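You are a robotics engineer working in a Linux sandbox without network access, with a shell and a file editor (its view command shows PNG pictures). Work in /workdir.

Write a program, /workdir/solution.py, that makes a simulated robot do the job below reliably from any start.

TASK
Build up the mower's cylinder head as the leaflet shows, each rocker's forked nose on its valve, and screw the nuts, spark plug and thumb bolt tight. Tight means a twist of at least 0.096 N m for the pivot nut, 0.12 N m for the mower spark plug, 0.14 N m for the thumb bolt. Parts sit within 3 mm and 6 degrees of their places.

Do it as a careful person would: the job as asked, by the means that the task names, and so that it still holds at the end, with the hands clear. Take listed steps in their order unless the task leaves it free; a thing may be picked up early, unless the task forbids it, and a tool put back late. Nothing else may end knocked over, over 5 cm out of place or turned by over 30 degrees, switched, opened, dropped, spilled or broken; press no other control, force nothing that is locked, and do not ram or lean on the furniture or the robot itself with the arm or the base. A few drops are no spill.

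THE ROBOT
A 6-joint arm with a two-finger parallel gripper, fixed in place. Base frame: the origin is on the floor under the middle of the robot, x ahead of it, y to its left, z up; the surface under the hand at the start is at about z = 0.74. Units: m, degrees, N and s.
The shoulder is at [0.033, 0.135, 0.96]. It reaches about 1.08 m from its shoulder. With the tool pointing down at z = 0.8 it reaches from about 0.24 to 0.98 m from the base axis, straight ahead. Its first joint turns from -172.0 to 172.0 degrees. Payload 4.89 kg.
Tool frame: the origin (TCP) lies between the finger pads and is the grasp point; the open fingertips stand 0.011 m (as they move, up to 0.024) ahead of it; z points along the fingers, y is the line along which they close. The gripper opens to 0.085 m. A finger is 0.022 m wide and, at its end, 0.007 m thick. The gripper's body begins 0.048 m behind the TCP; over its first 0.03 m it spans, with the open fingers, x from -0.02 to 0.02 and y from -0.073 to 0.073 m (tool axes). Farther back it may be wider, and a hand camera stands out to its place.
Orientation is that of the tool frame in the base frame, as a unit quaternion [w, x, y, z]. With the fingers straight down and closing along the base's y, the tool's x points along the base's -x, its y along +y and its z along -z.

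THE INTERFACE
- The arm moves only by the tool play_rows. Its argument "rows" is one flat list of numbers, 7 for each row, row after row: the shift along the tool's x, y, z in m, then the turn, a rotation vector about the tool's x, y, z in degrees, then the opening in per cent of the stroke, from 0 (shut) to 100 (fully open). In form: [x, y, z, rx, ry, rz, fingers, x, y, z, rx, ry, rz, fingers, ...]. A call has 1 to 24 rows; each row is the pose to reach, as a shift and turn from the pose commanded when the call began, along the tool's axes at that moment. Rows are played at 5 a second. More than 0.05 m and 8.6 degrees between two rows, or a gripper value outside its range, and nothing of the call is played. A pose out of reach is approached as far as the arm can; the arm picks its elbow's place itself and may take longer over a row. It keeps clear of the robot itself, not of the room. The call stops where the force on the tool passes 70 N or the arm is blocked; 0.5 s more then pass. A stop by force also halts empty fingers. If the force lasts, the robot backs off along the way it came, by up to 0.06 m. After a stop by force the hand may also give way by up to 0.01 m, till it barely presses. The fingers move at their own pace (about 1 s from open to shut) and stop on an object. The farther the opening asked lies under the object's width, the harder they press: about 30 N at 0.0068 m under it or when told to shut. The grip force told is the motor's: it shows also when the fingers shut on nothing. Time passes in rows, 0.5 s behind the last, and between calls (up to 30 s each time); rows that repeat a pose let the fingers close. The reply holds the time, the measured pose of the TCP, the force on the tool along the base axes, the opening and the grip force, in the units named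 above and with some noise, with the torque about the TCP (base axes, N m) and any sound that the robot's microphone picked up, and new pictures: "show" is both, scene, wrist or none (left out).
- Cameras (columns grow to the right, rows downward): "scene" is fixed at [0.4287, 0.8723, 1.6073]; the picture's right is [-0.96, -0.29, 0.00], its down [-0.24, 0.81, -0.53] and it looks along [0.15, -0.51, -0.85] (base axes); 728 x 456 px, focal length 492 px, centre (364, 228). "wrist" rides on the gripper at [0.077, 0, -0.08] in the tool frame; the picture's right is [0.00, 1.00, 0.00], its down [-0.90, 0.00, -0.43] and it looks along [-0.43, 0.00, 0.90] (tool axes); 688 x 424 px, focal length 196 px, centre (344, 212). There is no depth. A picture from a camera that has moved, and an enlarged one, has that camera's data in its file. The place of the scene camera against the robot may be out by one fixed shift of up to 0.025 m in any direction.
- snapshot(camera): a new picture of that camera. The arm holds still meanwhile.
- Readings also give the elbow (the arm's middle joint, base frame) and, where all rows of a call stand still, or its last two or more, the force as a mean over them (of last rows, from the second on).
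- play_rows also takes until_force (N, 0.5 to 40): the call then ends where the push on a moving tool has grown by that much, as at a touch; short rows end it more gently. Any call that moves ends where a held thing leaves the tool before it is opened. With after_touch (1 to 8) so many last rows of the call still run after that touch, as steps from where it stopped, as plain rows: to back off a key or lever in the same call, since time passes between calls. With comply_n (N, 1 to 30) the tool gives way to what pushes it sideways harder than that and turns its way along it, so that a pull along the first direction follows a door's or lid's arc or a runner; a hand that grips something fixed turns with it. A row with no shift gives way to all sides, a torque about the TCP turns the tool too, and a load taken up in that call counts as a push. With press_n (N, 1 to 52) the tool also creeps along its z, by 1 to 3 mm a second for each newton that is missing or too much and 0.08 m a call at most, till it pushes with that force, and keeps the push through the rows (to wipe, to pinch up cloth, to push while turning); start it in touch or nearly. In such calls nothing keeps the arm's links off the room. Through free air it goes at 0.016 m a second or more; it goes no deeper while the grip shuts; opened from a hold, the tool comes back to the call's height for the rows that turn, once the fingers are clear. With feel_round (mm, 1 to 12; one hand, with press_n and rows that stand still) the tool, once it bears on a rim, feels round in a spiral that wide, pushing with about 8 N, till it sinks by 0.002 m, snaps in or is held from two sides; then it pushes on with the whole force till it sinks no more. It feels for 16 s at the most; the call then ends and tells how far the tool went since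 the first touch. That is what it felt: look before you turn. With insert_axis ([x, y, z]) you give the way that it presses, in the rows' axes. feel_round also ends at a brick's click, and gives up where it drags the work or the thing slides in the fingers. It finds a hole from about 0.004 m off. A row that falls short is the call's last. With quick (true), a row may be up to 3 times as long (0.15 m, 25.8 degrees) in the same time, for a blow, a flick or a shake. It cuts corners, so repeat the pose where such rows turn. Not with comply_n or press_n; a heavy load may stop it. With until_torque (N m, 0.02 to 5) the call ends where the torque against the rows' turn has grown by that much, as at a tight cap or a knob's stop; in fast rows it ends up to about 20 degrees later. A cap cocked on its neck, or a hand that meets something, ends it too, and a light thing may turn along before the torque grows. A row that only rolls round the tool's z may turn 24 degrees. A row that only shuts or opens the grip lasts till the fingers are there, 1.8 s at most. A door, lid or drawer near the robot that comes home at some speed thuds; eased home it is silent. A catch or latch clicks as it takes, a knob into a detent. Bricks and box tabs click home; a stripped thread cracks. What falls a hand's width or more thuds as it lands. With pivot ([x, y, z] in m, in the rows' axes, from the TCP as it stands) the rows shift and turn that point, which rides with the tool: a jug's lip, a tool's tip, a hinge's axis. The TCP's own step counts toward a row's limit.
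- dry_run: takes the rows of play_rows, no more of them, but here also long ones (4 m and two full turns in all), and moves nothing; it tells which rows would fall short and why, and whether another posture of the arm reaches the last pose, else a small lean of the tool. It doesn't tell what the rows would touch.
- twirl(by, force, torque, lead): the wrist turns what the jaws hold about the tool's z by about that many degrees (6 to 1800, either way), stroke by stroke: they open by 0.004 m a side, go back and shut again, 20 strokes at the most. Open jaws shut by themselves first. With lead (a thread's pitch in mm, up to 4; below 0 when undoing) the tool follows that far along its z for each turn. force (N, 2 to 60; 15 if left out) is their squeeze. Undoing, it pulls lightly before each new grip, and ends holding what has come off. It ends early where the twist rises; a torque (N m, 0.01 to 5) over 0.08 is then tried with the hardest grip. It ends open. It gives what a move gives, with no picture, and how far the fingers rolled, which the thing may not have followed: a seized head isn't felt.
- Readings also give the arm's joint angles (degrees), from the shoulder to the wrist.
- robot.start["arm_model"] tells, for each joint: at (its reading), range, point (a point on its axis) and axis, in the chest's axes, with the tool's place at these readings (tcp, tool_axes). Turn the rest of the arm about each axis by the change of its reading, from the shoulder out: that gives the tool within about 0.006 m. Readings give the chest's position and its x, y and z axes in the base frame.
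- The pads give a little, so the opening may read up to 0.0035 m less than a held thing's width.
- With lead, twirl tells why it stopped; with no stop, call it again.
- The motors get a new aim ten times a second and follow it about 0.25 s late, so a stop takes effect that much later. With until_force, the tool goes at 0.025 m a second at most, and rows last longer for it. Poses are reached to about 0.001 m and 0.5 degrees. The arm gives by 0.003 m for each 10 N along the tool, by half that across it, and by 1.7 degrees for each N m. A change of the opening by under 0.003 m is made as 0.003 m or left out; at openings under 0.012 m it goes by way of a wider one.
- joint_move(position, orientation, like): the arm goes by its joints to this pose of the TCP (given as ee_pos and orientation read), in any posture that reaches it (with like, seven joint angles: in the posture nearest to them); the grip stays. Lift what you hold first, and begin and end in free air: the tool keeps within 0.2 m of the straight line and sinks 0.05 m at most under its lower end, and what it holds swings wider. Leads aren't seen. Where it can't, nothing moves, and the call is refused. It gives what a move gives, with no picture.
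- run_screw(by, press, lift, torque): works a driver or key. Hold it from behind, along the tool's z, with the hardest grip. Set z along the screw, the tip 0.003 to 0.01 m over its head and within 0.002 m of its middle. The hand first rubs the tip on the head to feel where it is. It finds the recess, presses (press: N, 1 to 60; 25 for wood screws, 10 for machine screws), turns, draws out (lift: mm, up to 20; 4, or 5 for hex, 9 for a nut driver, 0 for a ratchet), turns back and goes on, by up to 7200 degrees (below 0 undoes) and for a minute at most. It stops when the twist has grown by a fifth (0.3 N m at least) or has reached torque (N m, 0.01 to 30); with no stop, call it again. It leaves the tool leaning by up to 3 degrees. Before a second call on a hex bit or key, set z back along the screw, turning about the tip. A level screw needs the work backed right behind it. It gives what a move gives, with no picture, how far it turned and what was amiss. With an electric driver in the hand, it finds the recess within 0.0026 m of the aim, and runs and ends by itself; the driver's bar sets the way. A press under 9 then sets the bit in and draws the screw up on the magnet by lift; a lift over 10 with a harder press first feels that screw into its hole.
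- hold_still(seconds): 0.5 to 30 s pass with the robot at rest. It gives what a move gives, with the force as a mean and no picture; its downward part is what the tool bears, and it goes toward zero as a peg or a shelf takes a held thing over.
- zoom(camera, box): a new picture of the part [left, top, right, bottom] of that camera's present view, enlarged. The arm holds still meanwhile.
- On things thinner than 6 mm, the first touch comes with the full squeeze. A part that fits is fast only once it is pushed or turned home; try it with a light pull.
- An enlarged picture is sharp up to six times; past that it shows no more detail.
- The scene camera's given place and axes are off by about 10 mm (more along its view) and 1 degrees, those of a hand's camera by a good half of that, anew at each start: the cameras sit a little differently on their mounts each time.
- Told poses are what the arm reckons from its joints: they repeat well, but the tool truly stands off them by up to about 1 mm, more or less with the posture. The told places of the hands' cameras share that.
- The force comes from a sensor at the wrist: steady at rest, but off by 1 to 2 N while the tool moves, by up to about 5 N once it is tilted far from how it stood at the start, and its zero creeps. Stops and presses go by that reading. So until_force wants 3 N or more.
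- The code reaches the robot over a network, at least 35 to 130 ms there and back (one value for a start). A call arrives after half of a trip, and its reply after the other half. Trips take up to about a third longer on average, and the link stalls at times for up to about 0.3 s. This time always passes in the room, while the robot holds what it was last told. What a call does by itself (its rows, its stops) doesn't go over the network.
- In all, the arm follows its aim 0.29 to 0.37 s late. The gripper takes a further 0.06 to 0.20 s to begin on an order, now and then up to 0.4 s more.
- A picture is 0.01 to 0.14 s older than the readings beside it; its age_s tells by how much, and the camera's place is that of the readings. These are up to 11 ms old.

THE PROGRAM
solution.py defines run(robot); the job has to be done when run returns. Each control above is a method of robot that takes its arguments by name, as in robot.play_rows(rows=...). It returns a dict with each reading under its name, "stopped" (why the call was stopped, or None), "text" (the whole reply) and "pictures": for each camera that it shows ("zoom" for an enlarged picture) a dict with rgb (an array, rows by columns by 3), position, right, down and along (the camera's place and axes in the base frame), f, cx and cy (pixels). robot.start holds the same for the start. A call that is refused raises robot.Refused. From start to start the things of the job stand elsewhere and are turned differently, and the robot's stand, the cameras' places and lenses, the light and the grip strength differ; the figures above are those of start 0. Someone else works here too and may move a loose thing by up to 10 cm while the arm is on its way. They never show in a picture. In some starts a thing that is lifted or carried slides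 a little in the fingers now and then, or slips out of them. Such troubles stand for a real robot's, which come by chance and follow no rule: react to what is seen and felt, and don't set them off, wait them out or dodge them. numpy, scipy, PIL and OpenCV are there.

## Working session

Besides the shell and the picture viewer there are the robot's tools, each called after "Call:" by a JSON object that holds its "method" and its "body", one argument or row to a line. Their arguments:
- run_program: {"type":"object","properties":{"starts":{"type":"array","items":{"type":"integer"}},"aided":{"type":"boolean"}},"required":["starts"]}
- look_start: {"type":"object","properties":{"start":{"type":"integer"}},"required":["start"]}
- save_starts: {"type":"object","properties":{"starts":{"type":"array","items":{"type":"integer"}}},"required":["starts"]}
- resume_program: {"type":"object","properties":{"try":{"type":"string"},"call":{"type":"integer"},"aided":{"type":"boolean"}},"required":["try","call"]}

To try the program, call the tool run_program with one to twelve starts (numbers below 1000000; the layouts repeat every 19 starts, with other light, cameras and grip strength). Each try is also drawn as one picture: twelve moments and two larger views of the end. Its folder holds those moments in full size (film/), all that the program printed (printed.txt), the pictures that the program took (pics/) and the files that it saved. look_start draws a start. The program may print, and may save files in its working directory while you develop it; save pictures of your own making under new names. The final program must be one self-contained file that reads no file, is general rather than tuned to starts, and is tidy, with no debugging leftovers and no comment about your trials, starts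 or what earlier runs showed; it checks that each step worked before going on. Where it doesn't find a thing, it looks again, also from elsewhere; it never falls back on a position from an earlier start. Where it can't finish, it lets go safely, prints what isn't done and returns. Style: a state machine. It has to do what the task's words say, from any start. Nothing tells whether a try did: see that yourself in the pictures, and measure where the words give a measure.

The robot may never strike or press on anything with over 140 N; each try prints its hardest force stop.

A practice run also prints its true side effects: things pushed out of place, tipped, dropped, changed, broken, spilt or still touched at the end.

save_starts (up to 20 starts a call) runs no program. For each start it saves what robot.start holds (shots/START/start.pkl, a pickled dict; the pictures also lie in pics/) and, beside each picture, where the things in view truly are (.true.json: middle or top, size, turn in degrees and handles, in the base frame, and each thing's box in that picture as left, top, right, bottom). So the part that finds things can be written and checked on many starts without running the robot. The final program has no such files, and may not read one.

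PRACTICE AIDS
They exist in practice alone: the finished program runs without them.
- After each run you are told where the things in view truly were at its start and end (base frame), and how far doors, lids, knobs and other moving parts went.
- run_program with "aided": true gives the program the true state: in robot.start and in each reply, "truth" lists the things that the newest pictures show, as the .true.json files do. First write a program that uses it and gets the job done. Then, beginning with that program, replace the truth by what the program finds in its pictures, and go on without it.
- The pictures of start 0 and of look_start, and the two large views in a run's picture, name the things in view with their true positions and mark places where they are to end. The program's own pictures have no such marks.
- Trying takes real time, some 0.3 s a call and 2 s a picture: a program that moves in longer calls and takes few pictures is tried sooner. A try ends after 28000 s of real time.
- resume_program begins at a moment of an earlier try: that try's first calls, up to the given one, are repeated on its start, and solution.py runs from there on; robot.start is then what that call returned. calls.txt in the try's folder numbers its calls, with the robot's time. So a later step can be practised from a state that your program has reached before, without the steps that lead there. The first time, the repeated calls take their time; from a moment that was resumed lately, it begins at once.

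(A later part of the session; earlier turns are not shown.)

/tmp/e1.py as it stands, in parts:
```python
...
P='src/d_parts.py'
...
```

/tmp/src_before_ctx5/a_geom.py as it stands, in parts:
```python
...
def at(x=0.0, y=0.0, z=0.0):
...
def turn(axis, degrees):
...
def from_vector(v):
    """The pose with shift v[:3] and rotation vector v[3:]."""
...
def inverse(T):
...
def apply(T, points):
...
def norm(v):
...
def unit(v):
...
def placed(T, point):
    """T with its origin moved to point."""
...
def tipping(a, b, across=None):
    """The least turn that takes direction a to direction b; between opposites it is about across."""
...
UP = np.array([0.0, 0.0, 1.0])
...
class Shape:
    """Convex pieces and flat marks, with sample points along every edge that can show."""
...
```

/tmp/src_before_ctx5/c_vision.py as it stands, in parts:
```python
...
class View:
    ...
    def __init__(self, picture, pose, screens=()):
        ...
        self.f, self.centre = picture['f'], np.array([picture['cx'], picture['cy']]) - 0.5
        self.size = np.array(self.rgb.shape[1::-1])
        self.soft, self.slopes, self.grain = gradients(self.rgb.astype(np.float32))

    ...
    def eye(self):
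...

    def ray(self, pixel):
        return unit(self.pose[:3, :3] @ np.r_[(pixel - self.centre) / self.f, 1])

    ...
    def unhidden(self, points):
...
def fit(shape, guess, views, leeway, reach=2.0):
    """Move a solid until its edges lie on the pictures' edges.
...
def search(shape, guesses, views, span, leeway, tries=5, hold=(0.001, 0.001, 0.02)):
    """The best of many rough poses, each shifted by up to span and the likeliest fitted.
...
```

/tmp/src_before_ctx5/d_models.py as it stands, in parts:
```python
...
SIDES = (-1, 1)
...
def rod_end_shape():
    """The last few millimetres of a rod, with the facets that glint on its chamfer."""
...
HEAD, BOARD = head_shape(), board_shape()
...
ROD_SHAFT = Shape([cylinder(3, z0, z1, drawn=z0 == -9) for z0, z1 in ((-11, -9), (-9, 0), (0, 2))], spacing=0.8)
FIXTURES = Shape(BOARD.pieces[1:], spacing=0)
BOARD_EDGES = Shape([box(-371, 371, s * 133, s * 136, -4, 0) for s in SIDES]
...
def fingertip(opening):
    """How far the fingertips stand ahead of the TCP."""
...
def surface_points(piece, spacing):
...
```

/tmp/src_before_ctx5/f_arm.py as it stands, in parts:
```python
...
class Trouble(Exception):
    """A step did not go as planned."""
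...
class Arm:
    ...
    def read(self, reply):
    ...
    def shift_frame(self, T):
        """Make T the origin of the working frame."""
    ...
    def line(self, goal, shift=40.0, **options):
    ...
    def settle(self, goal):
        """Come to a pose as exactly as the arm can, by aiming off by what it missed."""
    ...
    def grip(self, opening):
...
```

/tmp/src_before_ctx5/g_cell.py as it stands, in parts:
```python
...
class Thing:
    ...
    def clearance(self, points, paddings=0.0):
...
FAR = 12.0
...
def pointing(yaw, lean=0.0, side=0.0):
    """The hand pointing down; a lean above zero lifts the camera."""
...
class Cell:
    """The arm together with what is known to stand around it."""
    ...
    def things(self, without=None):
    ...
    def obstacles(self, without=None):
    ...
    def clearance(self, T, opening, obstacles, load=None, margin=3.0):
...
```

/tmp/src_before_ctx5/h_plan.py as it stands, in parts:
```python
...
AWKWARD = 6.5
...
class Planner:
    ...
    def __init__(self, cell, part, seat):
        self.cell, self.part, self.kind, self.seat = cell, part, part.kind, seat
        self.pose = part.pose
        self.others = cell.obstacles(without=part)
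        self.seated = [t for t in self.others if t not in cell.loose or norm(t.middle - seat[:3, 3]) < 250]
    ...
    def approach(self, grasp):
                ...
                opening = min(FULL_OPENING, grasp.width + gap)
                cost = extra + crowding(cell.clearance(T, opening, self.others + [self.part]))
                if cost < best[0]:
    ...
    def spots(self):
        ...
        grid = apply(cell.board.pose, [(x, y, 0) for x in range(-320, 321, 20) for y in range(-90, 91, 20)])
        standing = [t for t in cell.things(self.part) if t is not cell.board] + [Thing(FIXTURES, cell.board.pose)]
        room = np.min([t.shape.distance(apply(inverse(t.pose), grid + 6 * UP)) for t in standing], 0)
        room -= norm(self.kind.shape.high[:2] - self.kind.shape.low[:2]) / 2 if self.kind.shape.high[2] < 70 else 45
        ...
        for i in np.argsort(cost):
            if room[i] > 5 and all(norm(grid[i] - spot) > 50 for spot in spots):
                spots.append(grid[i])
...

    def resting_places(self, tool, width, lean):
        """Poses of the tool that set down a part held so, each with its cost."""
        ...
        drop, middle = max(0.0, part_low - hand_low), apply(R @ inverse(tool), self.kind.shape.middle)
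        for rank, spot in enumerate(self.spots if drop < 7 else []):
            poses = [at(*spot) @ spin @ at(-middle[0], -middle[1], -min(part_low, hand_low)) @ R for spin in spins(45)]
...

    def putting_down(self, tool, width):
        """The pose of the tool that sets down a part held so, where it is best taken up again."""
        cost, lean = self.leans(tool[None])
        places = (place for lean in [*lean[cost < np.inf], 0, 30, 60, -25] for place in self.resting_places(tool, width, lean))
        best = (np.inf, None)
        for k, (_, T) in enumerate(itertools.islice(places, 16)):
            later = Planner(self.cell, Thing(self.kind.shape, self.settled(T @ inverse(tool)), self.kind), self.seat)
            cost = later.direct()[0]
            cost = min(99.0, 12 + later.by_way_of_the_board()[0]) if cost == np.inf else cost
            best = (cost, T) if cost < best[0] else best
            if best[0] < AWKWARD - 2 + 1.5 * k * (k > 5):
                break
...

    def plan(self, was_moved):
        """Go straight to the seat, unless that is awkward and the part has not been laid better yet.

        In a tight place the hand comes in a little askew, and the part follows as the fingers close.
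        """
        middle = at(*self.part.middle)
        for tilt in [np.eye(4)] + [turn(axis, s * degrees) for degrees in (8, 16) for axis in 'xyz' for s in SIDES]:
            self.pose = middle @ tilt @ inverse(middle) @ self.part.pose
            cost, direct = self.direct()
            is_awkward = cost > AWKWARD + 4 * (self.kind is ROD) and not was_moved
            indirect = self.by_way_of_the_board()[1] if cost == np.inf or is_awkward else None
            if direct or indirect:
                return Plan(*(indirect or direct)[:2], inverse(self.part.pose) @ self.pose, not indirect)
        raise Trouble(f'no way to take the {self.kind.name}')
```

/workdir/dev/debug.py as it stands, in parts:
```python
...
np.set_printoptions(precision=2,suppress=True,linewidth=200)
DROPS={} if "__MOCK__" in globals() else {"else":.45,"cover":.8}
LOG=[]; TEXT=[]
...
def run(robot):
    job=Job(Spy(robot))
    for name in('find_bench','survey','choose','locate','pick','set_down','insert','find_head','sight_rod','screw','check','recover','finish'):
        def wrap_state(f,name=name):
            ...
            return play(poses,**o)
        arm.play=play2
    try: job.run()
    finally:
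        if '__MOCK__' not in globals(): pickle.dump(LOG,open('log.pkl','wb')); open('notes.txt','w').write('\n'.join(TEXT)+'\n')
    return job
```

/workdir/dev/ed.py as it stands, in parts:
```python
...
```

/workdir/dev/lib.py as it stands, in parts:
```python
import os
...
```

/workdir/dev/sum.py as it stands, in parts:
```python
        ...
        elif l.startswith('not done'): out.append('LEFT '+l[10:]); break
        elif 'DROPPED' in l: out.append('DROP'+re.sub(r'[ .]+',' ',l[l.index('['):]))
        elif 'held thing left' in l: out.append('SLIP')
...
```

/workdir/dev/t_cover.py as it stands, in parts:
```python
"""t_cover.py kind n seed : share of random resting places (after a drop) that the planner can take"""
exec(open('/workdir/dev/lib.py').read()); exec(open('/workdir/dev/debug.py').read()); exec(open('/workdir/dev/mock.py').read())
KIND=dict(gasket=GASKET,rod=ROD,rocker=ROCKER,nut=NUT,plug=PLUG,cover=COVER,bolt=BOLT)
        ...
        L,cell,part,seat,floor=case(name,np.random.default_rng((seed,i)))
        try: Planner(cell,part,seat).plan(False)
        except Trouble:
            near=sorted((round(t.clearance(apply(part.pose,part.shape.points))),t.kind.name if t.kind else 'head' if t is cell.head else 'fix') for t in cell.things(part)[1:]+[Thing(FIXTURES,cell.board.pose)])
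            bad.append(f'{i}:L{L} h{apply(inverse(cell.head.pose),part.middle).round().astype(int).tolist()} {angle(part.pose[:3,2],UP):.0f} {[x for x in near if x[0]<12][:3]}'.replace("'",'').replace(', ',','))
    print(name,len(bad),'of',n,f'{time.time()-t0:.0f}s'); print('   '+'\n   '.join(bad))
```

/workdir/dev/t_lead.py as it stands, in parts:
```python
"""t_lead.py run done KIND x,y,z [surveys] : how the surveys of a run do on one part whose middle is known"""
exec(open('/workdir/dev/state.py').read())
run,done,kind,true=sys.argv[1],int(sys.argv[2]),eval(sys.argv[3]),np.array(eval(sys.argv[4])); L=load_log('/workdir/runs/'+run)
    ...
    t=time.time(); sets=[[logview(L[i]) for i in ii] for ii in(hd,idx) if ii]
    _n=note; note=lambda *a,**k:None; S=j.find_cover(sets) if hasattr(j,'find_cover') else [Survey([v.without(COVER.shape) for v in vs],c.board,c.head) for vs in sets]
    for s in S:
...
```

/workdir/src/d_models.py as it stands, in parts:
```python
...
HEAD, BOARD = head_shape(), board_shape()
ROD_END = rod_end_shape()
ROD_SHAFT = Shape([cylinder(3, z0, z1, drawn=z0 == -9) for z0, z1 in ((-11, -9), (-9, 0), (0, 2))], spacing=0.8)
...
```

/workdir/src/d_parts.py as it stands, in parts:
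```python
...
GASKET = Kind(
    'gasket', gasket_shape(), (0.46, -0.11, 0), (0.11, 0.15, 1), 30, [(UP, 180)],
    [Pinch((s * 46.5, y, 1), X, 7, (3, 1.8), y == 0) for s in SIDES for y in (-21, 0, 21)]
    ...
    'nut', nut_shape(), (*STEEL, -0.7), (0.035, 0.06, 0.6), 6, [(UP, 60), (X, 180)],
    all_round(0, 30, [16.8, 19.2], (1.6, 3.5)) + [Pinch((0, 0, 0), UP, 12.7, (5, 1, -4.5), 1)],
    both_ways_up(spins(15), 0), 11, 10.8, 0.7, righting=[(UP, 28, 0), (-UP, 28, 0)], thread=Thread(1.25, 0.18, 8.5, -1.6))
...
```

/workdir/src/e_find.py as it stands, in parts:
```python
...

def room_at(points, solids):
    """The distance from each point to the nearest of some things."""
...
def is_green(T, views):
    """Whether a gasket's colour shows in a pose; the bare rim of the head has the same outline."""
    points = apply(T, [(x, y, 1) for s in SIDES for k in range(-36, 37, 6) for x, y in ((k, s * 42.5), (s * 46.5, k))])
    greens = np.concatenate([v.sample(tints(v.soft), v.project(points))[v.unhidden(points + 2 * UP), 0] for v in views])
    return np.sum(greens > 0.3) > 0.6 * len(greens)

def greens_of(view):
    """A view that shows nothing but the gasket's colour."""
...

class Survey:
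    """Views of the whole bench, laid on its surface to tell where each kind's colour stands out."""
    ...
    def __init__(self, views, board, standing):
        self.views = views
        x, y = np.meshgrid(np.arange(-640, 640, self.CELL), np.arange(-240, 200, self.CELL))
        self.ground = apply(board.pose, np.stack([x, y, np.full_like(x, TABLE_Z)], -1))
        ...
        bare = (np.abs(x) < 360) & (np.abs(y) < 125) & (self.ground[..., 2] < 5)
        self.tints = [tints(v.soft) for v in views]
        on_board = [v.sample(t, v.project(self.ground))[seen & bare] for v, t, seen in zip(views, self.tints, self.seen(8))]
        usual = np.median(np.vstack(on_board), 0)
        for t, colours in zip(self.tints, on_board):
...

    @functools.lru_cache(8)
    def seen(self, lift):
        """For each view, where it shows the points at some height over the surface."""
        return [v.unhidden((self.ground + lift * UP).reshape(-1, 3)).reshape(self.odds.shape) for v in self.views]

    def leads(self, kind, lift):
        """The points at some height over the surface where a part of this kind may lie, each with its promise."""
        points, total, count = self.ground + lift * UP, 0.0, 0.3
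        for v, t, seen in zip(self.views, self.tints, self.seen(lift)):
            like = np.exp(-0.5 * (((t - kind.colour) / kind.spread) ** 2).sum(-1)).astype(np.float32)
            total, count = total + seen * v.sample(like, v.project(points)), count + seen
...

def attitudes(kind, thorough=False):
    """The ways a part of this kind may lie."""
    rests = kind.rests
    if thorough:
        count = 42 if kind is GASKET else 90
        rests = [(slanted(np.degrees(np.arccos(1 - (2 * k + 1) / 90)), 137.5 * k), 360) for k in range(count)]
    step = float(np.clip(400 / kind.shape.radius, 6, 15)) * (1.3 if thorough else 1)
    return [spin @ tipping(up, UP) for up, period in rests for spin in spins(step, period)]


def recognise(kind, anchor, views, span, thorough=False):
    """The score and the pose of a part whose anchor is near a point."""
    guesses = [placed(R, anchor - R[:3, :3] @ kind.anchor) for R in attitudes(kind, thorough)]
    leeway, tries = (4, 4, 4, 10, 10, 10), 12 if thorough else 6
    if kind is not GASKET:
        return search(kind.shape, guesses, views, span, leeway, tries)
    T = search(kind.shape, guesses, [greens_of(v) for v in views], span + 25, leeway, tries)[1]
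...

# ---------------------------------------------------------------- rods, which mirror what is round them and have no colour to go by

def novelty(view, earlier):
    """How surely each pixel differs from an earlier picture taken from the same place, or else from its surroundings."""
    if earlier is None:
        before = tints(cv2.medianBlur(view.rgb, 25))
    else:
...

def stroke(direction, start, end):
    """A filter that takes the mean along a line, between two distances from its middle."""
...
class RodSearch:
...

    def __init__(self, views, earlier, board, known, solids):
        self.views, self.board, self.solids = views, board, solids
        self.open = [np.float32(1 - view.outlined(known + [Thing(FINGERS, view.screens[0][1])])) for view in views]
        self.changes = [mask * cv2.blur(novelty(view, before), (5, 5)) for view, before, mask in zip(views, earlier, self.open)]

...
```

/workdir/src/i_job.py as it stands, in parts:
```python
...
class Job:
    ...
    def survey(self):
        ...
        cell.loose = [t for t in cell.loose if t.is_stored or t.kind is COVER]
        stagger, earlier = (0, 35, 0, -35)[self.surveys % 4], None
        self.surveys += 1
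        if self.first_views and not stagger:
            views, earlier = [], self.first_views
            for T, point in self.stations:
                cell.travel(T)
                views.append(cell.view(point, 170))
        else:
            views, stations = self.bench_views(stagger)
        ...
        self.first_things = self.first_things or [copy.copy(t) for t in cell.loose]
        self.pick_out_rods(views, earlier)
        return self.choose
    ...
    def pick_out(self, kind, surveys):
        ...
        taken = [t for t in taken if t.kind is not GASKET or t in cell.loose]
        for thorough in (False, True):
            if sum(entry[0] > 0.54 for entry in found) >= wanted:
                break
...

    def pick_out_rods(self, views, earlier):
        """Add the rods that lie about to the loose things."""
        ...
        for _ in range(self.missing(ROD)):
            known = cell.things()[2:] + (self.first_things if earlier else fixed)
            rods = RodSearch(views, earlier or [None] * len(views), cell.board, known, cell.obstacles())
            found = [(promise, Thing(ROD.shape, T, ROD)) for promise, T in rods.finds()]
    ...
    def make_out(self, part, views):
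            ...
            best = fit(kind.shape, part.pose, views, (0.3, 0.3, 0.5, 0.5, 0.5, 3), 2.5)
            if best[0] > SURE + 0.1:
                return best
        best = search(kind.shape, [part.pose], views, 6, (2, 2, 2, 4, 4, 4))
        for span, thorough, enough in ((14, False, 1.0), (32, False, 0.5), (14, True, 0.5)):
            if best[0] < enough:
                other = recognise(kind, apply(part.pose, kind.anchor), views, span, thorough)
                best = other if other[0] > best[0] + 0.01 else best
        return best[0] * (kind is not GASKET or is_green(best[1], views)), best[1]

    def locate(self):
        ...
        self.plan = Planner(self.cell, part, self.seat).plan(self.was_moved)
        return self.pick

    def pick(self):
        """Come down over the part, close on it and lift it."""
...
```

```bash
cd /workdir && cat > /tmp/e2.py <<'EOF'
exec(open('/workdir/dev/ed.py').read())
F='src/e_find.py'
cut(F,'def greens_of(view):','class Survey:','''def gasket_near(point, views):
    """The score and the pose of the gasket, laid so that the rays through the green pixels meet it."""
    eyes, rays = np.zeros((0, 3)), np.zeros((0, 3))
    for v in views:
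        green = v.ray(np.argwhere(tints(v.soft)[::3, ::3, 0] > 0.38)[:, ::-1] * 3.0)
        green = green[norm(np.cross(point - v.eye, green)) < 125]
        green = green[::1 + len(green) // 50]
        eyes, rays = np.vstack([eyes, 0 * green + v.eye]), np.vstack([rays, green])
    if len(rays) < 15:
        return 0.0, at(*point)

    def misses(x, guess):
        offsets = apply(guess @ from_vector(x), GASKET_LINE) - eyes[:, None]
        return np.sqrt(((offsets ** 2).sum(-1) - (offsets @ rays[..., None])[..., 0] ** 2).min(1) + 9)

    ups = [UP] + [slanted(55, yaw) for yaw in range(0, 360, 60)]
    guesses = [at(*point) @ spin @ tipping(up, UP) for up in ups for spin in spins(45, 180)]
    results = [(least_squares(misses, np.zeros(6), loss='cauchy', f_scale=8, x_scale=20, max_nfev=25, args=[T]), T) for T in guesses]
    result, T = min(results, key=lambda entry: entry[0].cost)
    fits = [fit(GASKET.shape, T @ from_vector(result.x) @ spin, views, (4, 4, 4, 6, 6, 6), 4) for spin in spins(90, 180)]
    return max(((score * is_green(T, views), T) for score, T in fits), key=lambda entry: entry[0])


''')
sub(F,"""    points = apply(T, [(x, y, 1) for s in SIDES for k in range(-36, 37, 6) for x, y in ((k, s * 42.5), (s * 46.5, k))])
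""","""    points = apply(T, GASKET_LINE)
""")
cut(F,'def attitudes(','# ---------------------------------------------------------------- rods','''def attitudes(kind, thorough=False):
    """The ways a part of this kind may lie."""
    rests = [(slanted(np.degrees(np.arccos(1 - (2 * k + 1) / 90)), 137.5 * k), 360) for k in range(90)] if thorough else kind.rests
    step = float(np.clip(400 / kind.shape.radius, 6, 15)) * (1.3 if thorough else 1)
    return [spin @ tipping(up, UP) for up, period in rests for spin in spins(step, period)]


def recognise(kind, anchor, views, span, thorough=False):
    """The score and the pose of a part whose anchor is near a point."""
    if kind is GASKET:
        return gasket_near(anchor, views)
    guesses = [placed(R, anchor - R[:3, :3] @ kind.anchor) for R in attitudes(kind, thorough)]
    return search(kind.shape, guesses, views, span, (4, 4, 4, 10, 10, 10), 12 if thorough else 6)


''')
# novelty moves up and weighs the leads
s=open('/workdir/'+F).read(); i=s.index('def novelty('); j=s.index('def stroke('); nov=s[i:j]; s=s[:i]+s[j:]
nov=nov.replace('def novelty(view, earlier):','def novelty(view):').replace('''its surroundings."""
''','''its surroundings."""
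    earlier = view.earlier
''')
s=s.replace('def room_at(',nov+'def room_at(',1); open('/workdir/'+F,'w').write(s)
sub(F,"def __init__(self, views, earlier, board, known, solids):","def __init__(self, views, board, known, solids):")
sub(F,"[mask * cv2.blur(novelty(view, before), (5, 5)) for view, before, mask in zip(views, earlier, self.open)]","[mask * cv2.blur(novelty(view), (5, 5)) for view, mask in zip(views, self.open)]")
sub(F,"        self.tints = [tints(v.soft) for v in views]\n","        self.tints = [tints(v.soft) for v in views]\n        self.weights = [1 + 2 * novelty(v) if v.earlier else 1 for v in views]\n")
sub(F,"""        for v, t, seen in zip(self.views, self.tints, self.seen(lift)):
            like = np.exp(""","""        for v, t, weight, seen in zip(self.views, self.tints, self.weights, self.seen(lift)):
            like = weight * np.exp(""")
sub(F,"""    @functools.lru_cache(8)
    def seen(self, lift):
        \"\"\"For each view, where it shows the points at some height over the surface.\"\"\"
        return [v.unhidden((self.ground + lift * UP).reshape(-1, 3)).reshape(self.odds.shape) for v in self.views]
""","""    def seen(self, lift):
        \"\"\"For each view, where it shows the points at some height over the surface.\"\"\"
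        if lift not in self.sights:
            points = (self.ground + lift * UP).reshape(-1, 3)
            self.sights[lift] = [v.unhidden(points).reshape(self.odds.shape) for v in self.views]
        return self.sights[lift]
""")
sub(F,"        self.views = views\n        x, y","        self.views, self.sights = views, {}\n        x, y")
V='src/c_vision.py'
sub(V,"        self.size = np.array(self.rgb.shape[1::-1])\n","        self.size, self.earlier = np.array(self.rgb.shape[1::-1]), None\n")
sub(V,"""    def ray(self, pixel):
        return unit(self.pose[:3, :3] @ np.r_[(pixel - self.centre) / self.f, 1])""","""    def ray(self, pixel):
        return unit((pixel - self.centre) / self.f @ self.pose[:3, :2].T + self.pose[:3, 2])""")
sub('src/d_models.py',"ROD_END = rod_end_shape()","GASKET_LINE = np.array([(x, y, 1) for s in SIDES for k in range(-42, 43, 6) for x, y in ((k, s * 42.5), (s * 46.5, k))])\nROD_END = rod_end_shape()")
J='src/i_job.py'
sub(J,"""        stagger, earlier = (0, 35, 0, -35)[self.surveys % 4], None
""","""        stagger = (0, 35, 0, -35)[self.surveys % 4]
""")
sub(J,"""            views, earlier = [], self.first_views
            for T, point in self.stations:
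                cell.travel(T)
                views.append(cell.view(point, 170))
""","""            views = []
            for (T, point), earlier in zip(self.stations, self.first_views):
                cell.travel(T)
                views.append(cell.view(point, 170))
                views[-1].earlier = earlier
""")
sub(J,"self.pick_out_rods(views, earlier)","self.pick_out_rods(views)")
sub(J,"def pick_out_rods(self, views, earlier):","def pick_out_rods(self, views):")
sub(J,"(self.first_things if earlier else fixed)","(self.first_things if views[0].earlier else fixed)")
sub(J,"RodSearch(views, earlier or [None] * len(views), cell.board","RodSearch(views, cell.board")
sub(J,"""        for span, thorough, enough in ((14, False, 1.0), (32, False, 0.5), (14, True, 0.5)):
            if best[0] < enough:
                other = recognise(kind, apply(part.pose, kind.anchor), views, span, thorough)
                best = other if other[0] > best[0] + 0.01 else best
        return best[0] * (kind is not GASKET or is_green(best[1], views)), best[1]
""","""        for span, thorough, enough in ((14, False, 1.0), (32, False, 0.5), (14, True, 0.5)):
            if best[0] < enough:
                other = recognise(kind, apply(part.pose, kind.anchor), views, span, thorough)
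                best = other if other[0] > best[0] + 0.01 else best
        return best
""")
sub(J,"""            if best[0] > SURE + 0.1:
                return best
""","""            if best[0] > SURE + 0.1:
                return best
        if kind is GASKET:
            return gasket_near(part.middle, views)
""")
sub(J,"        for thorough in (False, True):\n","        for thorough in (False,) if kind is GASKET else (False, True):\n")
sub('src/d_parts.py',"(0.11, 0.15, 1), 30, [(UP, 180)],","(0.11, 0.15, 1), 30, [],")
sub('dev/t_lead.py',"    _n=note;","    if eval(sys.argv[6]):\n        for v,i in zip(sets[-1],B[0]): v.earlier=logview(L[i]) if norm(L[i]['C'][:3,3]-v.eye)<5 else None\n    _n=note;")
EOF
python3 /tmp/e2.py; sh mk.sh; grep -n "def unit" -A3 src/a_geom.py
(timeout 280 python3 dev/t_lead.py 016_start100 0 GASKET -126.6,37.5,41 1,2,3 1; timeout 100 python3 dev/t_lead.py 016_start100 0 GASKET -250,35,10 0 0) & (timeout 280 python3 dev/t_lead.py 016_start90 0 GASKET -177,49,22 1,2 1;  timeout 200 python3 dev/t_lead.py 016_start104 7 PLUG 180,-22,36 6,7,8 1) > /tmp/o2; wait; cat /tmp/o2
```

```text
55:def unit(v):
56-    return v / (norm(v)[..., None] + 1e-12)
57-
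58-
  leads [(0, 0.08, [1, 14, -33]), (1, 0.07, [16, 19, 3])] of 7
  leads [(0, 0.23, [-4, -1, 3]), (1, 0.22, [-4, 2, -33])] of 14
1 [[0.0, 0.0, -0.0, 52]] 6 s
  leads [(0, 0.05, [6, 49, -33]), (2, 0.02, [21, 39, 17])] of 6
  leads [(0, 0.09, [16, 22, 3]), (1, 0.09, [6, 59, -33])] of 11
2 [[-0.0, 0.0, 0.0, 52]] 5 s
  leads [(0, 0.08, [1, 14, -33]), (1, 0.07, [16, 17, 3])] of 6
  leads [(0, 0.23, [-4, 0, 3]), (1, 0.22, [-4, 2, -33])] of 14
3 [[-0.0, 0.0, -1.0, 52]] 6 s
  leads [(0, 0.06, [-9, 30, -14]), (1, 0.06, [14, 15, 22])] of 6
  leads [(0, 0.28, [-4, 18, -14]), (1, 0.28, [-6, -12, 22])] of 13
1 [[-0.0, 0.0, 1.0, 25]] 6 s
  leads [(0, 0.06, [-9, 30, -14]), (1, 0.06, [14, 15, 22])] of 6
  leads [(0, 0.1, [1, 25, -14]), (1, 0.09, [9, 8, 22])] of 8
  (extra look)
2 [[-1.0, -0.0, 1.0, 24]] 7 s
  leads [(51, 0.09, [-48, -7, -28]), (79, 0.06, [-63, 18, -10]), (84, 0.06, [-60, 0, -10])] of 191
  leads [(0, 0.72, [-3, 0, 8]), (1, 0.42, [0, -2, -10]), (4, 0.26, [12, -17, -28])] of 443
6 [[0.0, -0.0, 0.0, 1]] 9 s
  leads [(3, 0.28, [22, -2, -10]), (4, 0.28, [7, -2, 8]), (7, 0.23, [44, -4, -28])] of 270
  leads [(9, 0.2, [-1, -2, 8]), (62, 0.13, [-1, -9, -10]), (71, 0.13, [-3, 13, -28])] of 350
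7 [[1.0, -1.0, 1.0, 0]] 9 s
  leads [(53, 0.09, [-48, -7, -28]), (83, 0.06, [-63, 18, -10]), (84, 0.06, [-60, 0, -10])] of 193
  leads [(0, 0.74, [-3, 0, 8]), (1, 0.42, [2, -5, -10]), (4, 0.26, [12, -15, -28])] of 452
8 [[1.0, -1.0, 0.0, 1]] 10 sTraceback (most recent call last):
  File "/workdir/dev/t_lead.py", line 5, in <module>
    for k in eval(sys.argv[5]):
             ~~~~^^^^^^^^^^^^^
TypeError: 'int' object is not iterable
```

```bash
cd /workdir && cat > /tmp/e3.py <<'EOF'
exec(open('/workdir/dev/ed.py').read())
H='src/h_plan.py'
sub(H,"""        standing = [t for t in cell.things(self.part) if t is not cell.board] + [Thing(FIXTURES, cell.board.pose)]
""","""        fixtures = Thing(RACK if self.kind is GASKET else FIXTURES, cell.board.pose)
        standing = [t for t in cell.things(self.part) if t is not cell.board] + [fixtures]
""")
sub(H,"            if room[i] > 5 and all(","            if room[i] > min(5, room.max() - 15) and all(")
sub(H,"def resting_places(self, tool, width, lean):","def resting_places(self, tool, width, lean, highest=7):")
sub(H,"self.spots if drop < 7 else []","self.spots if drop < highest else []")
sub(H,"""        places = (place for lean in [*lean[cost < np.inf], 0, 30, 60, -25] for place in self.resting_places(tool, width, lean))
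""","""        ways = itertools.product((7, 25), [*lean[cost < np.inf], 0, 30, 60, -25])
        places = (place for highest, lean in ways for place in self.resting_places(tool, width, lean, highest))
""")
sub(H,"""            later = Planner(self.cell, Thing(self.kind.shape, self.settled(T @ inverse(tool)), self.kind), self.seat)
            cost = later.direct()[0]
            cost = min(99.0, 12 + later.by_way_of_the_board()[0]) if cost == np.inf else cost
            best = (cost, T) if cost < best[0] else best
""","""            cost = self.cost_from(self.settled(T @ inverse(tool)))
            best = (cost, T) if cost < best[0] else best
""")
sub(H,"""    def putting_down(self, tool, width):""","""    def cost_from(self, T):
        \"\"\"What it would cost to take the part from another pose.\"\"\"
        later = copy.copy(self)
        later.pose = T
        cost = later.direct()[0]
        return min(99.0, 12 + later.by_way_of_the_board()[0]) if cost == np.inf else cost

    def putting_down(self, tool, width):""")
sub(H,"cost = extra + crowding(cell.clearance(T, opening, self.others + [self.part]))","cost = extra + crowding(cell.clearance(T, opening, self.others + [Thing(self.kind.shape, self.pose @ inverse(self.askew))]))")
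sub(H,"        self.pose = part.pose\n","        self.pose, self.askew = part.pose, np.eye(4)\n")
sub(H,"        later.pose = T\n","        later.pose, later.askew = T, np.eye(4)\n")
cut(H,"    def plan(self, was_moved):",None,'''    def plan(self, was_moved):
        """Go straight to the seat, unless that is awkward and the part has not been laid better yet; None without a grasp.

        In a tight place the hand comes in a little askew, and the part follows as the fingers close.
        """
        middle = at(*self.part.middle)
        for tilt in [np.eye(4)] + [turn(axis, s * degrees) for degrees in (8, 16) for axis in 'xyz' for s in SIDES]:
            self.pose = middle @ tilt @ inverse(middle) @ self.part.pose
            self.askew = inverse(self.part.pose) @ self.pose
            cost, direct = self.direct()
            is_awkward = cost > AWKWARD + 4 * (self.kind is ROD) and not was_moved
            indirect = self.by_way_of_the_board()[1] if cost == np.inf or is_awkward else None
            if direct or indirect:
                return Plan(*(indirect or direct)[:2], self.askew, not indirect)
        return None

    def dragging(self):
        """A pose of the shut hand on top of the part, and the way to drag it to where it is best taken."""
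        cell, middle = self.cell, self.part.middle
        points = apply(self.part.pose, self.kind.shape.points)
        near = points[np.argsort(norm(points[:, :2] - middle[:2]))[:len(points) // 3]]
        top, foot = near[near[:, 2] > near[:, 2].max() - 1].mean(0), np.r_[middle[:2], points[:, 2].min()]
        hands = [at(*top) @ pointing(yaw, lean) @ at(slide, 0, -fingertip(0)) for lean in (0, 20, -20, 40)
                 for slide in (0, 7, -7) for yaw in range(0, 360, 15)]
        hands = [T for T in hands if all(cell.clearance(at(z=z) @ T, 0, self.others) > 0.5 for z in (0, 15, 45))]
        tightness, best = min(0.0, room_at(points + 2 * UP, self.others).min()), (np.inf, None, None)
        for spin in spins(30):
            for length in (8, 16, 28, 42, 58):
                way = length * spin[:3, 0]
                hand = next((T for T in hands if all(cell.clearance(at(*k * way) @ T, 0, self.others) > 0.5 for k in (0.5, 1))), None)
                room = room_at(points + 2 * UP + way, self.others)
                if hand is None or room.min() < tightness - 1.5 or room_at(foot[None] + way, self.others)[0] >= FAR:
                    break
                cost = self.cost_from(at(*way) @ self.part.pose) + length / 30 - room.mean() / 2
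                best = min(best, (cost, hand, way), key=lambda entry: entry[0])
        if best[1] is None:
            raise Trouble(f'no way to take the {self.kind.name}')
        return best[1:]
''')
sub('src/d_models.py',"FIXTURES = Shape(BOARD.pieces[1:], spacing=0)","FIXTURES, RACK = Shape(BOARD.pieces[1:], spacing=0), Shape(BOARD.pieces[1:2], spacing=0)")
J='src/i_job.py'
sub(J,"""        return self.pick

""","""        return self.pick if self.plan else self.drag

    def drag(self):
        \"\"\"Draw a part that lies too tight for the fingers into the open, under the shut fingertips.\"\"\"
        cell, arm, part = self.cell, self.arm, self.part
        hand, way = Planner(cell, part, self.seat).dragging()
        arm.grip(0)
        cell.travel(at(z=45) @ hand)
        arm.line(at(z=12) @ hand, 8, until_force=TOUCH)
        arm.settle(at(z=12) @ hand)
        idle = arm.force[2]
        arm.line(at(z=-16) @ arm.aim, 3, until_force=TOUCH - 2)
        for _ in range(4):
            if abs(arm.force[2] - idle) < TOUCH - 1:
                arm.line(at(z=-0.8) @ arm.aim)
        note('drag', way, arm.pose[2, 3] - hand[2, 3], arm.force, idle)
        arm.line(at(*way) @ arm.aim, 4, until_force=15)
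        note('  dragged', arm.pose[:3, 3] - hand[:3, 3], arm.force)
        arm.line(at(z=45) @ arm.aim, 15)
        part.pose, part.is_stored = at(*way / 2) @ part.pose, False
        return self.locate

""")
sub('dev/debug.py',"'pick','set_down'","'pick','drag','set_down'")
sub('dev/t_cover.py',"""        try: Planner(cell,part,seat).plan(False)
        except Trouble:
""","""        if not Planner(cell,part,seat).plan(False):
            t1=time.time()
            try: P=Planner(cell,part,seat); hd,way=P.dragging(); res=f'drag {way[:2].round()} cost {P.cost_from(at(*way)@part.pose):.1f} {time.time()-t1:.0f}s'
            except Trouble: res='NO DRAG'
""")
sub('dev/t_cover.py',"""[:3]}'.replace""","""[:3]} {res}'.replace""")
EOF
python3 /tmp/e3.py; sh mk.sh; printf '%s\n' plug nut bolt | xargs -P2 -I{} timeout 500 python3 dev/t_cover.py {} 40 1
```

```text
plug 4 of 40 160s
   1:L9 h[174,-42,10] 98 [(0,cover),(3,head)] drag [ -0. -28.] cost 12.4 17s
   5:L15 h[150,3,10] 98 [(1,head)] drag [ 29. -50.] cost 19.3 39s
   11:L17 h[153,-70,10] 98 [(0,cover),(0,head)] drag [-29. -50.] cost 10.4 9s
   38:L6 h[181,-33,10] 98 [(1,cover)] drag [-14. -24.] cost 10.3 23s
nut 4 of 40 169s
   1:L9 h[-8,-28,85] 180 [(1,gasket),(1,head),(8,push rod)] drag [7. 4.] cost 99.0 33s
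   13:L5 h[-4,26,87] 90 [(1,head),(3,gasket),(11,rocker)] drag [4. 7.] cost 45.2 9s
   14:L16 h[2,19,85] 0 [(1,head),(11,gasket)] drag [-4.  7.] cost 99.0 5s
   23:L0 h[-4,-30,85] 0 [(1,gasket),(1,head),(11,push rod)] drag [4. 7.] cost 99.0 29s
bolt 1 of 40 78s
   5:L15 h[69,5,88] 80 [(1,head),(2,cover),(2,gasket)] drag [ -0. -42.] cost 3.4 10s
```

```bash
cd /workdir && cat > dev/t_rim.py <<'EOF'
"""map of where on the deck a nut can be taken"""
exec(open('/workdir/dev/t_cover.py').read().split('if __name__')[0])
m=Mock(2); cell=Cell(m); cell.arm.shift_frame(m.B); cell.seated=STEPS[:int(sys.argv[1])]; seat=cell.head.pose@STEPS[len(cell.seated)][1]; obs=cell.obstacles()
pts=np.vstack([surface_points(p,2) for p in NUT.shape.pieces]); side=len(sys.argv)>2
for y in range(30,-31,-4):
    row=''
    for x in (-35,-12,-8,-4,0,4,8,12,35):
        cellr=''
        for yaw in (0,30) if not side else (0,90):
            T=cell.head.pose@at(x,y,86.6 if side else 84.5)@turn('z',yaw)@(turn('y',90) if side else np.eye(4))
            if room_at(apply(T,pts),obs).min()<-.5: cellr+='.'; continue
            th=Thing(NUT.shape,T,NUT); cell.loose=[th]; p=Planner(cell,th,seat).plan(False)
            cellr+='X' if not p else 'o' if np.allclose(p.askew,np.eye(4)) else 'a'
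        row+=cellr+' '
    if row.strip('. '): print(f'{y:4d}',row,flush=True)
EOF
python3 - <<'EOF'
exec(open('/workdir/dev/ed.py').read())
sub('src/d_parts.py',"all_round(0, 30, [16.8, 19.2], (1.6, 3.5)) + [","all_round(0, 30, [16.8, 19.2], (1.6, 3.5)) + all_round(0, 30, [16.8, 19.2], (-2.5,), 5, (4, 8))\n    + [")
EOF
timeout 560 python3 dev/t_rim.py 6 > /tmp/o1 & timeout 560 python3 dev/t_rim.py 6 side > /tmp/o2; wait; cat /tmp/o1; echo; cat /tmp/o2
```

```text
  30 .. .. Xa XX XX XX aa .. .. 

  30 .. .. a. ao ao ao a. .. .. 
  26 .. .. Xa Xa Xa ao a. .. .. 
  22 .. .. Xa Xa Xa Xa X. .. .. 
  18 .. .. X. XX XX XX X. .. .. 
  14 .. .. .X .X .X .X .X .. .. 
 -14 .. .X .X .X .X .X .X .X .. 
```

```bash
cd /workdir && python3 - <<'EOF'
exec(open('/workdir/dev/ed.py').read())
D='dev/debug.py'
sub(D,'{"else":.45,"cover":.8}','{"else":.4,"cover":.7,"gasket":.7,"spark plug":.8,"thumb bolt":.7}\nDRAGS=0 if "__MOCK__" in globals() else .5')
sub(D,"        arm.play=play2\n","""        arm.play=play2
        plan=Planner.plan; dragged=set(); choose=job.choose
        def plan2(self,moved):
            n=len(job.steps)
            if not self.part.is_stored and n not in dragged and self.kind not in(COVER,GASKET):
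                dragged.add(n)
                if rng.random()<DRAGS*(2 if self.kind is PLUG else 1): return None
            return plan(self,moved)
        Planner.plan=plan2
        def choose2():
            if job.effort>26 and job.steps: print('GAVE UP',job.kind.name); job.steps.pop(0); job.effort=0
            return choose()
        choose2.__name__='choose'; job.choose=choose2
""")
sub('dev/sum.py',"        elif 'DROPPED' in l","        elif 'GAVE UP' in l: out.append(l)\n        elif '. drag ' in l: out.append('drag')\n        elif 'DROPPED' in l")
EOF
sh mk.sh; sed -i 's/for y in range(30,-31,-4)/for y in (-30,-26,-22,26)/; s/for x in (-35,-12,-8,-4,0,4,8,12,35)/for x in (-35,-12,-6,0,6,12)/' dev/t_rim.py; sh dev/pm.sh 5:1 12:3:1:0.01; (timeout 2000 python3 dev/t_rim.py 6 > /tmp/o1 2>&1 &)
```

```text
5:1 ok [] 98s calls 289 pics 111 [] []
```

Call:
{"method": "run_program", "body": {
  "starts": [109,112,119,123],
  "aided": true
}}

```text
start 109: the program ran to its end; ended at 2734 s after 1096 calls; force stops 0; side effects: none; picture: runs/017_start109/film.png
truly, at the start (base frame, m): cover gasket middle [0.827, 0.55, 0.762], turned -90.0 degrees; push rod middle [0.704, 0.135, 0.799], turned -90.0 degrees; rocker arm middle [0.677, 0.62, 0.758], turned 111.0 degrees; push rod middle [0.704, 0.089, 0.799], turned -90.0 degrees; rocker arm middle [0.723, 0.474, 0.758], turned 166.0 degrees; valve cover middle [0.851, -0.031, 0.784], turned 179.0 degrees; pivot nut middle [0.678, 0.382, 0.758], turned 91.0 degrees; pivot nut middle [0.869, 0.442, 0.758], turned 54.0 degrees; mower spark plug middle [0.702, 0.035, 0.806], turned -90.0 degrees; thumb bolt middle [0.669, -0.034, 0.762], turned -80.0 degrees
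truly, at the end (base frame, m): cover gasket middle [0.827, 0.321, 0.837], turned -90.0 degrees; push rod middle [0.804, 0.347, 0.817], turned -90.0 degrees; rocker arm middle [0.829, 0.294, 0.864], turned -90.0 degrees; push rod middle [0.804, 0.294, 0.817], turned -90.0 degrees; rocker arm middle [0.829, 0.347, 0.864], turned -90.0 degrees; valve cover middle [0.825, 0.055, 0.784], turned -24.0 degrees; pivot nut middle [0.824, 0.294, 0.874], turned 82.0 degrees; pivot nut middle [0.825, 0.346, 0.874], turned -159.0 degrees; mower spark plug middle [0.827, 0.232, 0.855], turned -75.0 degrees; thumb bolt middle [0.781, -0.047, 0.79], turned -164.0 degrees; mower cylinder head middle [0.827, 0.293, 0.815], turned -90.0 degrees; engine board middle [0.792, 0.3, 0.761], turned -90.0 degrees; engine leaflet middle [1.084, 0.387, 0.873], turned -83.0 degrees

start 112: the program ran to its end; ended at 2007 s after 822 calls; force stops 0; side effects: none; picture: runs/017_start112/film.png
truly, at the start (base frame, m): cover gasket middle [0.727, 0.55, 0.762], turned -90.0 degrees; push rod middle [0.604, 0.135, 0.799], turned -90.0 degrees; rocker arm middle [0.605, 0.362, 0.758], turned 60.0 degrees; push rod middle [0.604, 0.089, 0.799], turned -90.0 degrees; rocker arm middle [0.557, 0.535, 0.758], turned -163.0 degrees; valve cover middle [0.694, 0.099, 0.784], turned 179.0 degrees; pivot nut middle [0.647, 0.652, 0.758], turned -32.0 degrees; pivot nut middle [0.778, 0.439, 0.758], turned -137.0 degrees; mower spark plug middle [0.602, 0.035, 0.806], turned -90.0 degrees; thumb bolt middle [0.787, 0.144, 0.762], turned 106.0 degrees
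truly, at the end (base frame, m): cover gasket middle [0.727, 0.32, 0.837], turned 90.0 degrees; valve cover middle [0.727, 0.32, 0.87], turned 90.0 degrees; mower spark plug middle [0.727, 0.232, 0.855], turned 20.0 degrees; thumb bolt middle [0.727, 0.32, 0.882], turned -37.0 degrees; mower cylinder head middle [0.727, 0.292, 0.815], turned -90.0 degrees; engine board middle [0.692, 0.3, 0.761], turned -90.0 degrees; engine leaflet middle [0.976, 0.296, 0.873], turned -85.0 degrees

start 119: the program ran to its end; ended at 2018 s after 833 calls; force stops 0; side effects: none; picture: runs/017_start119/film.png
truly, at the start (base frame, m): cover gasket middle [0.727, 0.55, 0.762], turned -90.0 degrees; push rod middle [0.604, 0.135, 0.799], turned -90.0 degrees; rocker arm middle [0.616, 0.544, 0.758], turned -72.0 degrees; push rod middle [0.604, 0.089, 0.799], turned -90.0 degrees; rocker arm middle [0.737, 0.65, 0.758], turned -143.0 degrees; valve cover middle [0.731, 0.036, 0.784], turned -140.0 degrees; pivot nut middle [0.584, 0.315, 0.758], turned 98.0 degrees; pivot nut middle [0.599, 0.254, 0.758], turned 101.0 degrees; mower spark plug middle [0.602, 0.035, 0.806], turned -90.0 degrees; thumb bolt middle [0.586, -0.08, 0.756], turned -58.0 degrees
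truly, at the end (base frame, m): cover gasket middle [0.726, 0.32, 0.837], turned -90.0 degrees; valve cover middle [0.727, 0.32, 0.87], turned 90.0 degrees; mower spark plug middle [0.727, 0.232, 0.855], turned 15.0 degrees; thumb bolt middle [0.727, 0.32, 0.882], turned 55.0 degrees; mower cylinder head middle [0.727, 0.292, 0.815], turned -90.0 degrees; engine board middle [0.692, 0.3, 0.761], turned -90.0 degrees; engine leaflet middle [0.981, 0.296, 0.873], turned -92.0 degrees

start 123: the program ran to its end; ended at 2796 s after 1180 calls; force stops 0; side effects: mh bolt on the floor; picture: runs/017_start123/film.png
truly, at the start (base frame, m): cover gasket middle [0.627, 0.55, 0.762], turned -90.0 degrees; push rod middle [0.504, 0.135, 0.799], turned -90.0 degrees; rocker arm middle [0.62, 0.656, 0.758], turned -103.0 degrees; push rod middle [0.504, 0.089, 0.799], turned -90.0 degrees; rocker arm middle [0.522, 0.477, 0.758], turned -65.0 degrees; valve cover middle [0.633, 0.091, 0.784], turned -122.0 degrees; pivot nut middle [0.492, 0.36, 0.758], turned -166.0 degrees; pivot nut middle [0.505, 0.656, 0.758], turned 103.0 degrees; mower spark plug middle [0.502, 0.035, 0.806], turned -90.0 degrees; thumb bolt middle [0.47, 0.25, 0.755], turned 116.0 degrees
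truly, at the end (base frame, m): cover gasket middle [0.627, 0.32, 0.837], turned 90.0 degrees; valve cover middle [0.627, 0.32, 0.87], turned -90.0 degrees; mower spark plug middle [0.627, 0.232, 0.855], turned -12.0 degrees; thumb bolt middle [0.19, 0.525, 0.009], turned 160.0 degrees; mower cylinder head middle [0.627, 0.292, 0.815], turned -90.0 degrees; engine board middle [0.592, 0.3, 0.761], turned -90.0 degrees; engine leaflet middle [0.872, 0.281, 0.873], turned -84.0 degrees
```

```bash
cd /workdir; timeout 60 python3 dev/sum.py 017; cat /tmp/o1; grep -h -A4 '\. drag ' runs/017*/notes.txt | grep -v 'still moving' | cut -c1-130 | head -70
```

```text
109 S DROP[-74 13 157 ] S +gasket +rod +rod +rocker drag +rocker DROP[ -0 -125 82 ] S +nut drag +nut DROP[256 -92 119 ] S drag v <spark plug is not where it was> S* GAVE UP spark plug DROP[ 53 14 182 ] S <cylinder head is not to be seen> SLIP S <cover is not where it was> S* GAVE UP cover drag sd <thumb bolt is not where it was> S S <fingers met something 3 mm too ear> S S <fingers met something 3 mm too ear> S S GAVE UP thumb bolt
112 S DROP[-99 71 129 ] S +gasket SLIP S +rod DROP[102 -45 161 ] S sd +rod drag +rocker +rocker drag +nut +nut DROP[ 270 -108 114 ] S +plug DROP[134 -8 184 ] S +cover DROP[175 63 163 ] S +bolt
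119 S +gasket +rod +rod drag DROP[-26 1 145 ] S sd +rocker drag DROP[ 25 0 145 ] S v +rocker drag +nut drag +nut DROP[150 -22 156 ] S drag +plug DROP[159 17 184 ] S +cover DROP[361 -37 89 ] S +bolt
123 S DROP[-150 13 158 ] S +gasket +rod DROP[ 26 -24 183 ] S drag sd +rod drag DROP[-26 1 145 ] S sd sd sd sd +rocker drag +rocker +nut DROP[-218 -49 161 ] S +nut DROP[166 -29 152 ] S drag sd +plug DROP[203 10 182 ] S +cover drag DROP[ 45 -110 204 ] S* GAVE UP thumb bolt
 -30 .o oo oo oo oo aa 
 -26 .. aa aX XX aX aa 
 -22 .. aa XX XX XX Xa 
  26 .. .. XX XX XX .. 
  . drag [ -0. -16.   0.] -0.14 [ 1.  -0.7  6.7] 0.4
  .   dragged [ -0.29 -14.89  -0.34] [0.2 3.9 5.4]
  . located rocker 0.7 [-331.7  -131.75    6.31] 0.78 #64
  .     truth - mine [-0.3 -1.3 -0.3] tilt 0 0 yaw 0
  . plan True opening 31.9 up in tool [-0. -0. -1.] penalty 0.0 askew [0. 0. 0.]
--
  . drag [-14.   -24.25   0.  ] 0.25 [-0.3 -0.4  6.8] -0.3
  .   dragged [-13.72 -24.35  -3.05] [-0.3  0.8 -0.7]
  . located nut 0.72 [ -95.92 -138.77    6.81] 0.5 #99
  .     truth - mine [-0.1 -0.2 -0.8] tilt 0 0 yaw 120
  . plan True opening 30.8 up in tool [-0. -0. -1.] penalty 0.0 askew [0. 0. 0.]
--
  . drag [ -8.   -13.86   0.  ] -1.48 [-0.4 -0.6  5. ] 0.0
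  .   dragged [ -6.99 -13.22  -1.28] [2.2 3.  4.8]
  . located spark plug 0.64 [ 261.73 -189.78   -1.1 ] 90.24 #125
  .     truth - mine [ 1.3 -0.2 -0.9] tilt 90 90 yaw -179
  . plan True opening 31 up in tool [ 0.8  -0.   -0.61] penalty 0.0 askew [0. 0. 0.]
--
  . drag [ 14.   -24.25   0.  ] 6.98 [ 0.4 -0.4  4. ] -1.0
  .   dragged [ 14.   -23.69   4.88] [-0.   0.7 -0.7]
  . located thumb bolt 0.5 [ 322.58 -138.22    8.13] 78.67 #237
  .     truth - mine [-0.6 -0.8  0.9] tilt 80 79 yaw 73
  . plan False opening 26.2 up in tool [ 0.28 -0.2  -0.94] penalty 4.0 askew [0. 0. 0.]
--
  . drag [ 6.93 -4.    0.  ] -0.86 [ 0.5 -1.5  8. ] 1.1
  .   dragged [ 6.19 -2.49 -0.86] [-3.5  0.8  6.2]
  . located rocker 0.63 [-85.44 -92.06   7.  ] 1.23 #91
  .     truth - mine [ 0.5  0.1 -1. ] tilt 0 0 yaw 0
  . plan True opening 31.9 up in tool [ 0.13  0.   -0.99] penalty 0.0 askew [0. 0. 0.]
--
  . drag [-6.93  4.    0.  ] -0.26 [-0.3 -1.2  6.2] 1.2
  .   dragged [-5.86  2.74 -0.26] [ 2.  -2.2  6.1]
  . located nut 0.78 [-163.34   81.2     7.17] 0.54 #111
  .     truth - mine [ 0.4  0.8 -1.2] tilt 0 0 yaw -60
  . plan True opening 30.8 up in tool [-0.  0. -1.] penalty 0.0 askew [0. 0. 0.]
--
  . drag [-8.  0.  0.] -0.45 [ 0.5 -1.5  6.7] 0.3
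  .   dragged [-6.1   0.77 -0.35] [4.  0.6 6.6]
  . located rocker 0.67 [-250.17  -68.75    6.26] 1.43 #38
  .     truth - mine [ 0.2  0.8 -0.3] tilt 0 0 yaw 0
  . plan True opening 31.9 up in tool [ 0. -0. -1.] penalty 0.0 askew [0. 0. 0.]
--
  . drag [ 24.25 -14.     0.  ] 3.99 [ 0.8 -1.2  6.6] 0.4
  .   dragged [ 24.03 -13.88   0.39] [ 0.5  0.3 -0.3]
  . located rocker 0.67 [-355.48   52.71    6.49] 1.43 #70
  .     truth - mine [-0.6  0.3 -0.5] tilt 0 0 yaw 0
  . plan True opening 72.3 up in tool [-0.13  0.   -0.99] penalty 4.7 askew [0. 0. 0.]
--
  . drag [-21.   -36.37   0.  ] -0.4 [ 1.  -0.8  5.1] -0.3
  .   dragged [-21.77 -36.36  -2.2 ] [ 0.2  0.3 -0.4]
  . located nut 0.74 [ -20.55 -100.07    6.95] 0.98 #101
  .     truth - mine [-0.4  0.1 -1. ] tilt 0 0 yaw -180
  . plan True opening 30.8 up in tool [-0. -0. -1.] penalty 0.0 askew [0. 0. 0.]
--
  . drag [-8.  0.  0.] -0.16 [-0.3 -1.3  5.3] -0.3
  .   dragged [-7.93 -0.09 -0.36] [ 3.5 -0.6  5.3]
  . located nut 0.54 [ 40.32 -85.34   6.79] 1.76 #112
  .     truth - mine [-0.4  0.3 -0.7] tilt 0 0 yaw 178
  . plan True opening 30.8 up in tool [-0. -0. -1.] penalty 0.0 askew [0. 0. 0.]
--
  . drag [-8.  0.  0.] 0.66 [-0.4 -0.1  5.2] -0.2
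  .   dragged [-8.44  0.68  0.66] [-0.2  0.3  4.3]
  . located spark plug 0.64 [187.55 -16.76  36.29] 0.12 #140
  .     truth - mine [-0.5  0.7 -0.3] tilt 0 0 yaw 0
  . plan True opening 38 up in tool [ 0. -0. -1.] penalty 0.0 askew [0. 0. 0.]
--
  . drag [8. 0. 0.] 0.3 [-0.1 -0.3  5.6] 0.6
  .   dragged [6.93 0.81 0.3 ] [-2.1  0.2  5.4]
  . located push rod 0.54 [161.65 -39.61   3.02] 90.0 #61
  .     truth - mine [-0.6 -1.4 -0. ] tilt 90 90 yaw 0
```

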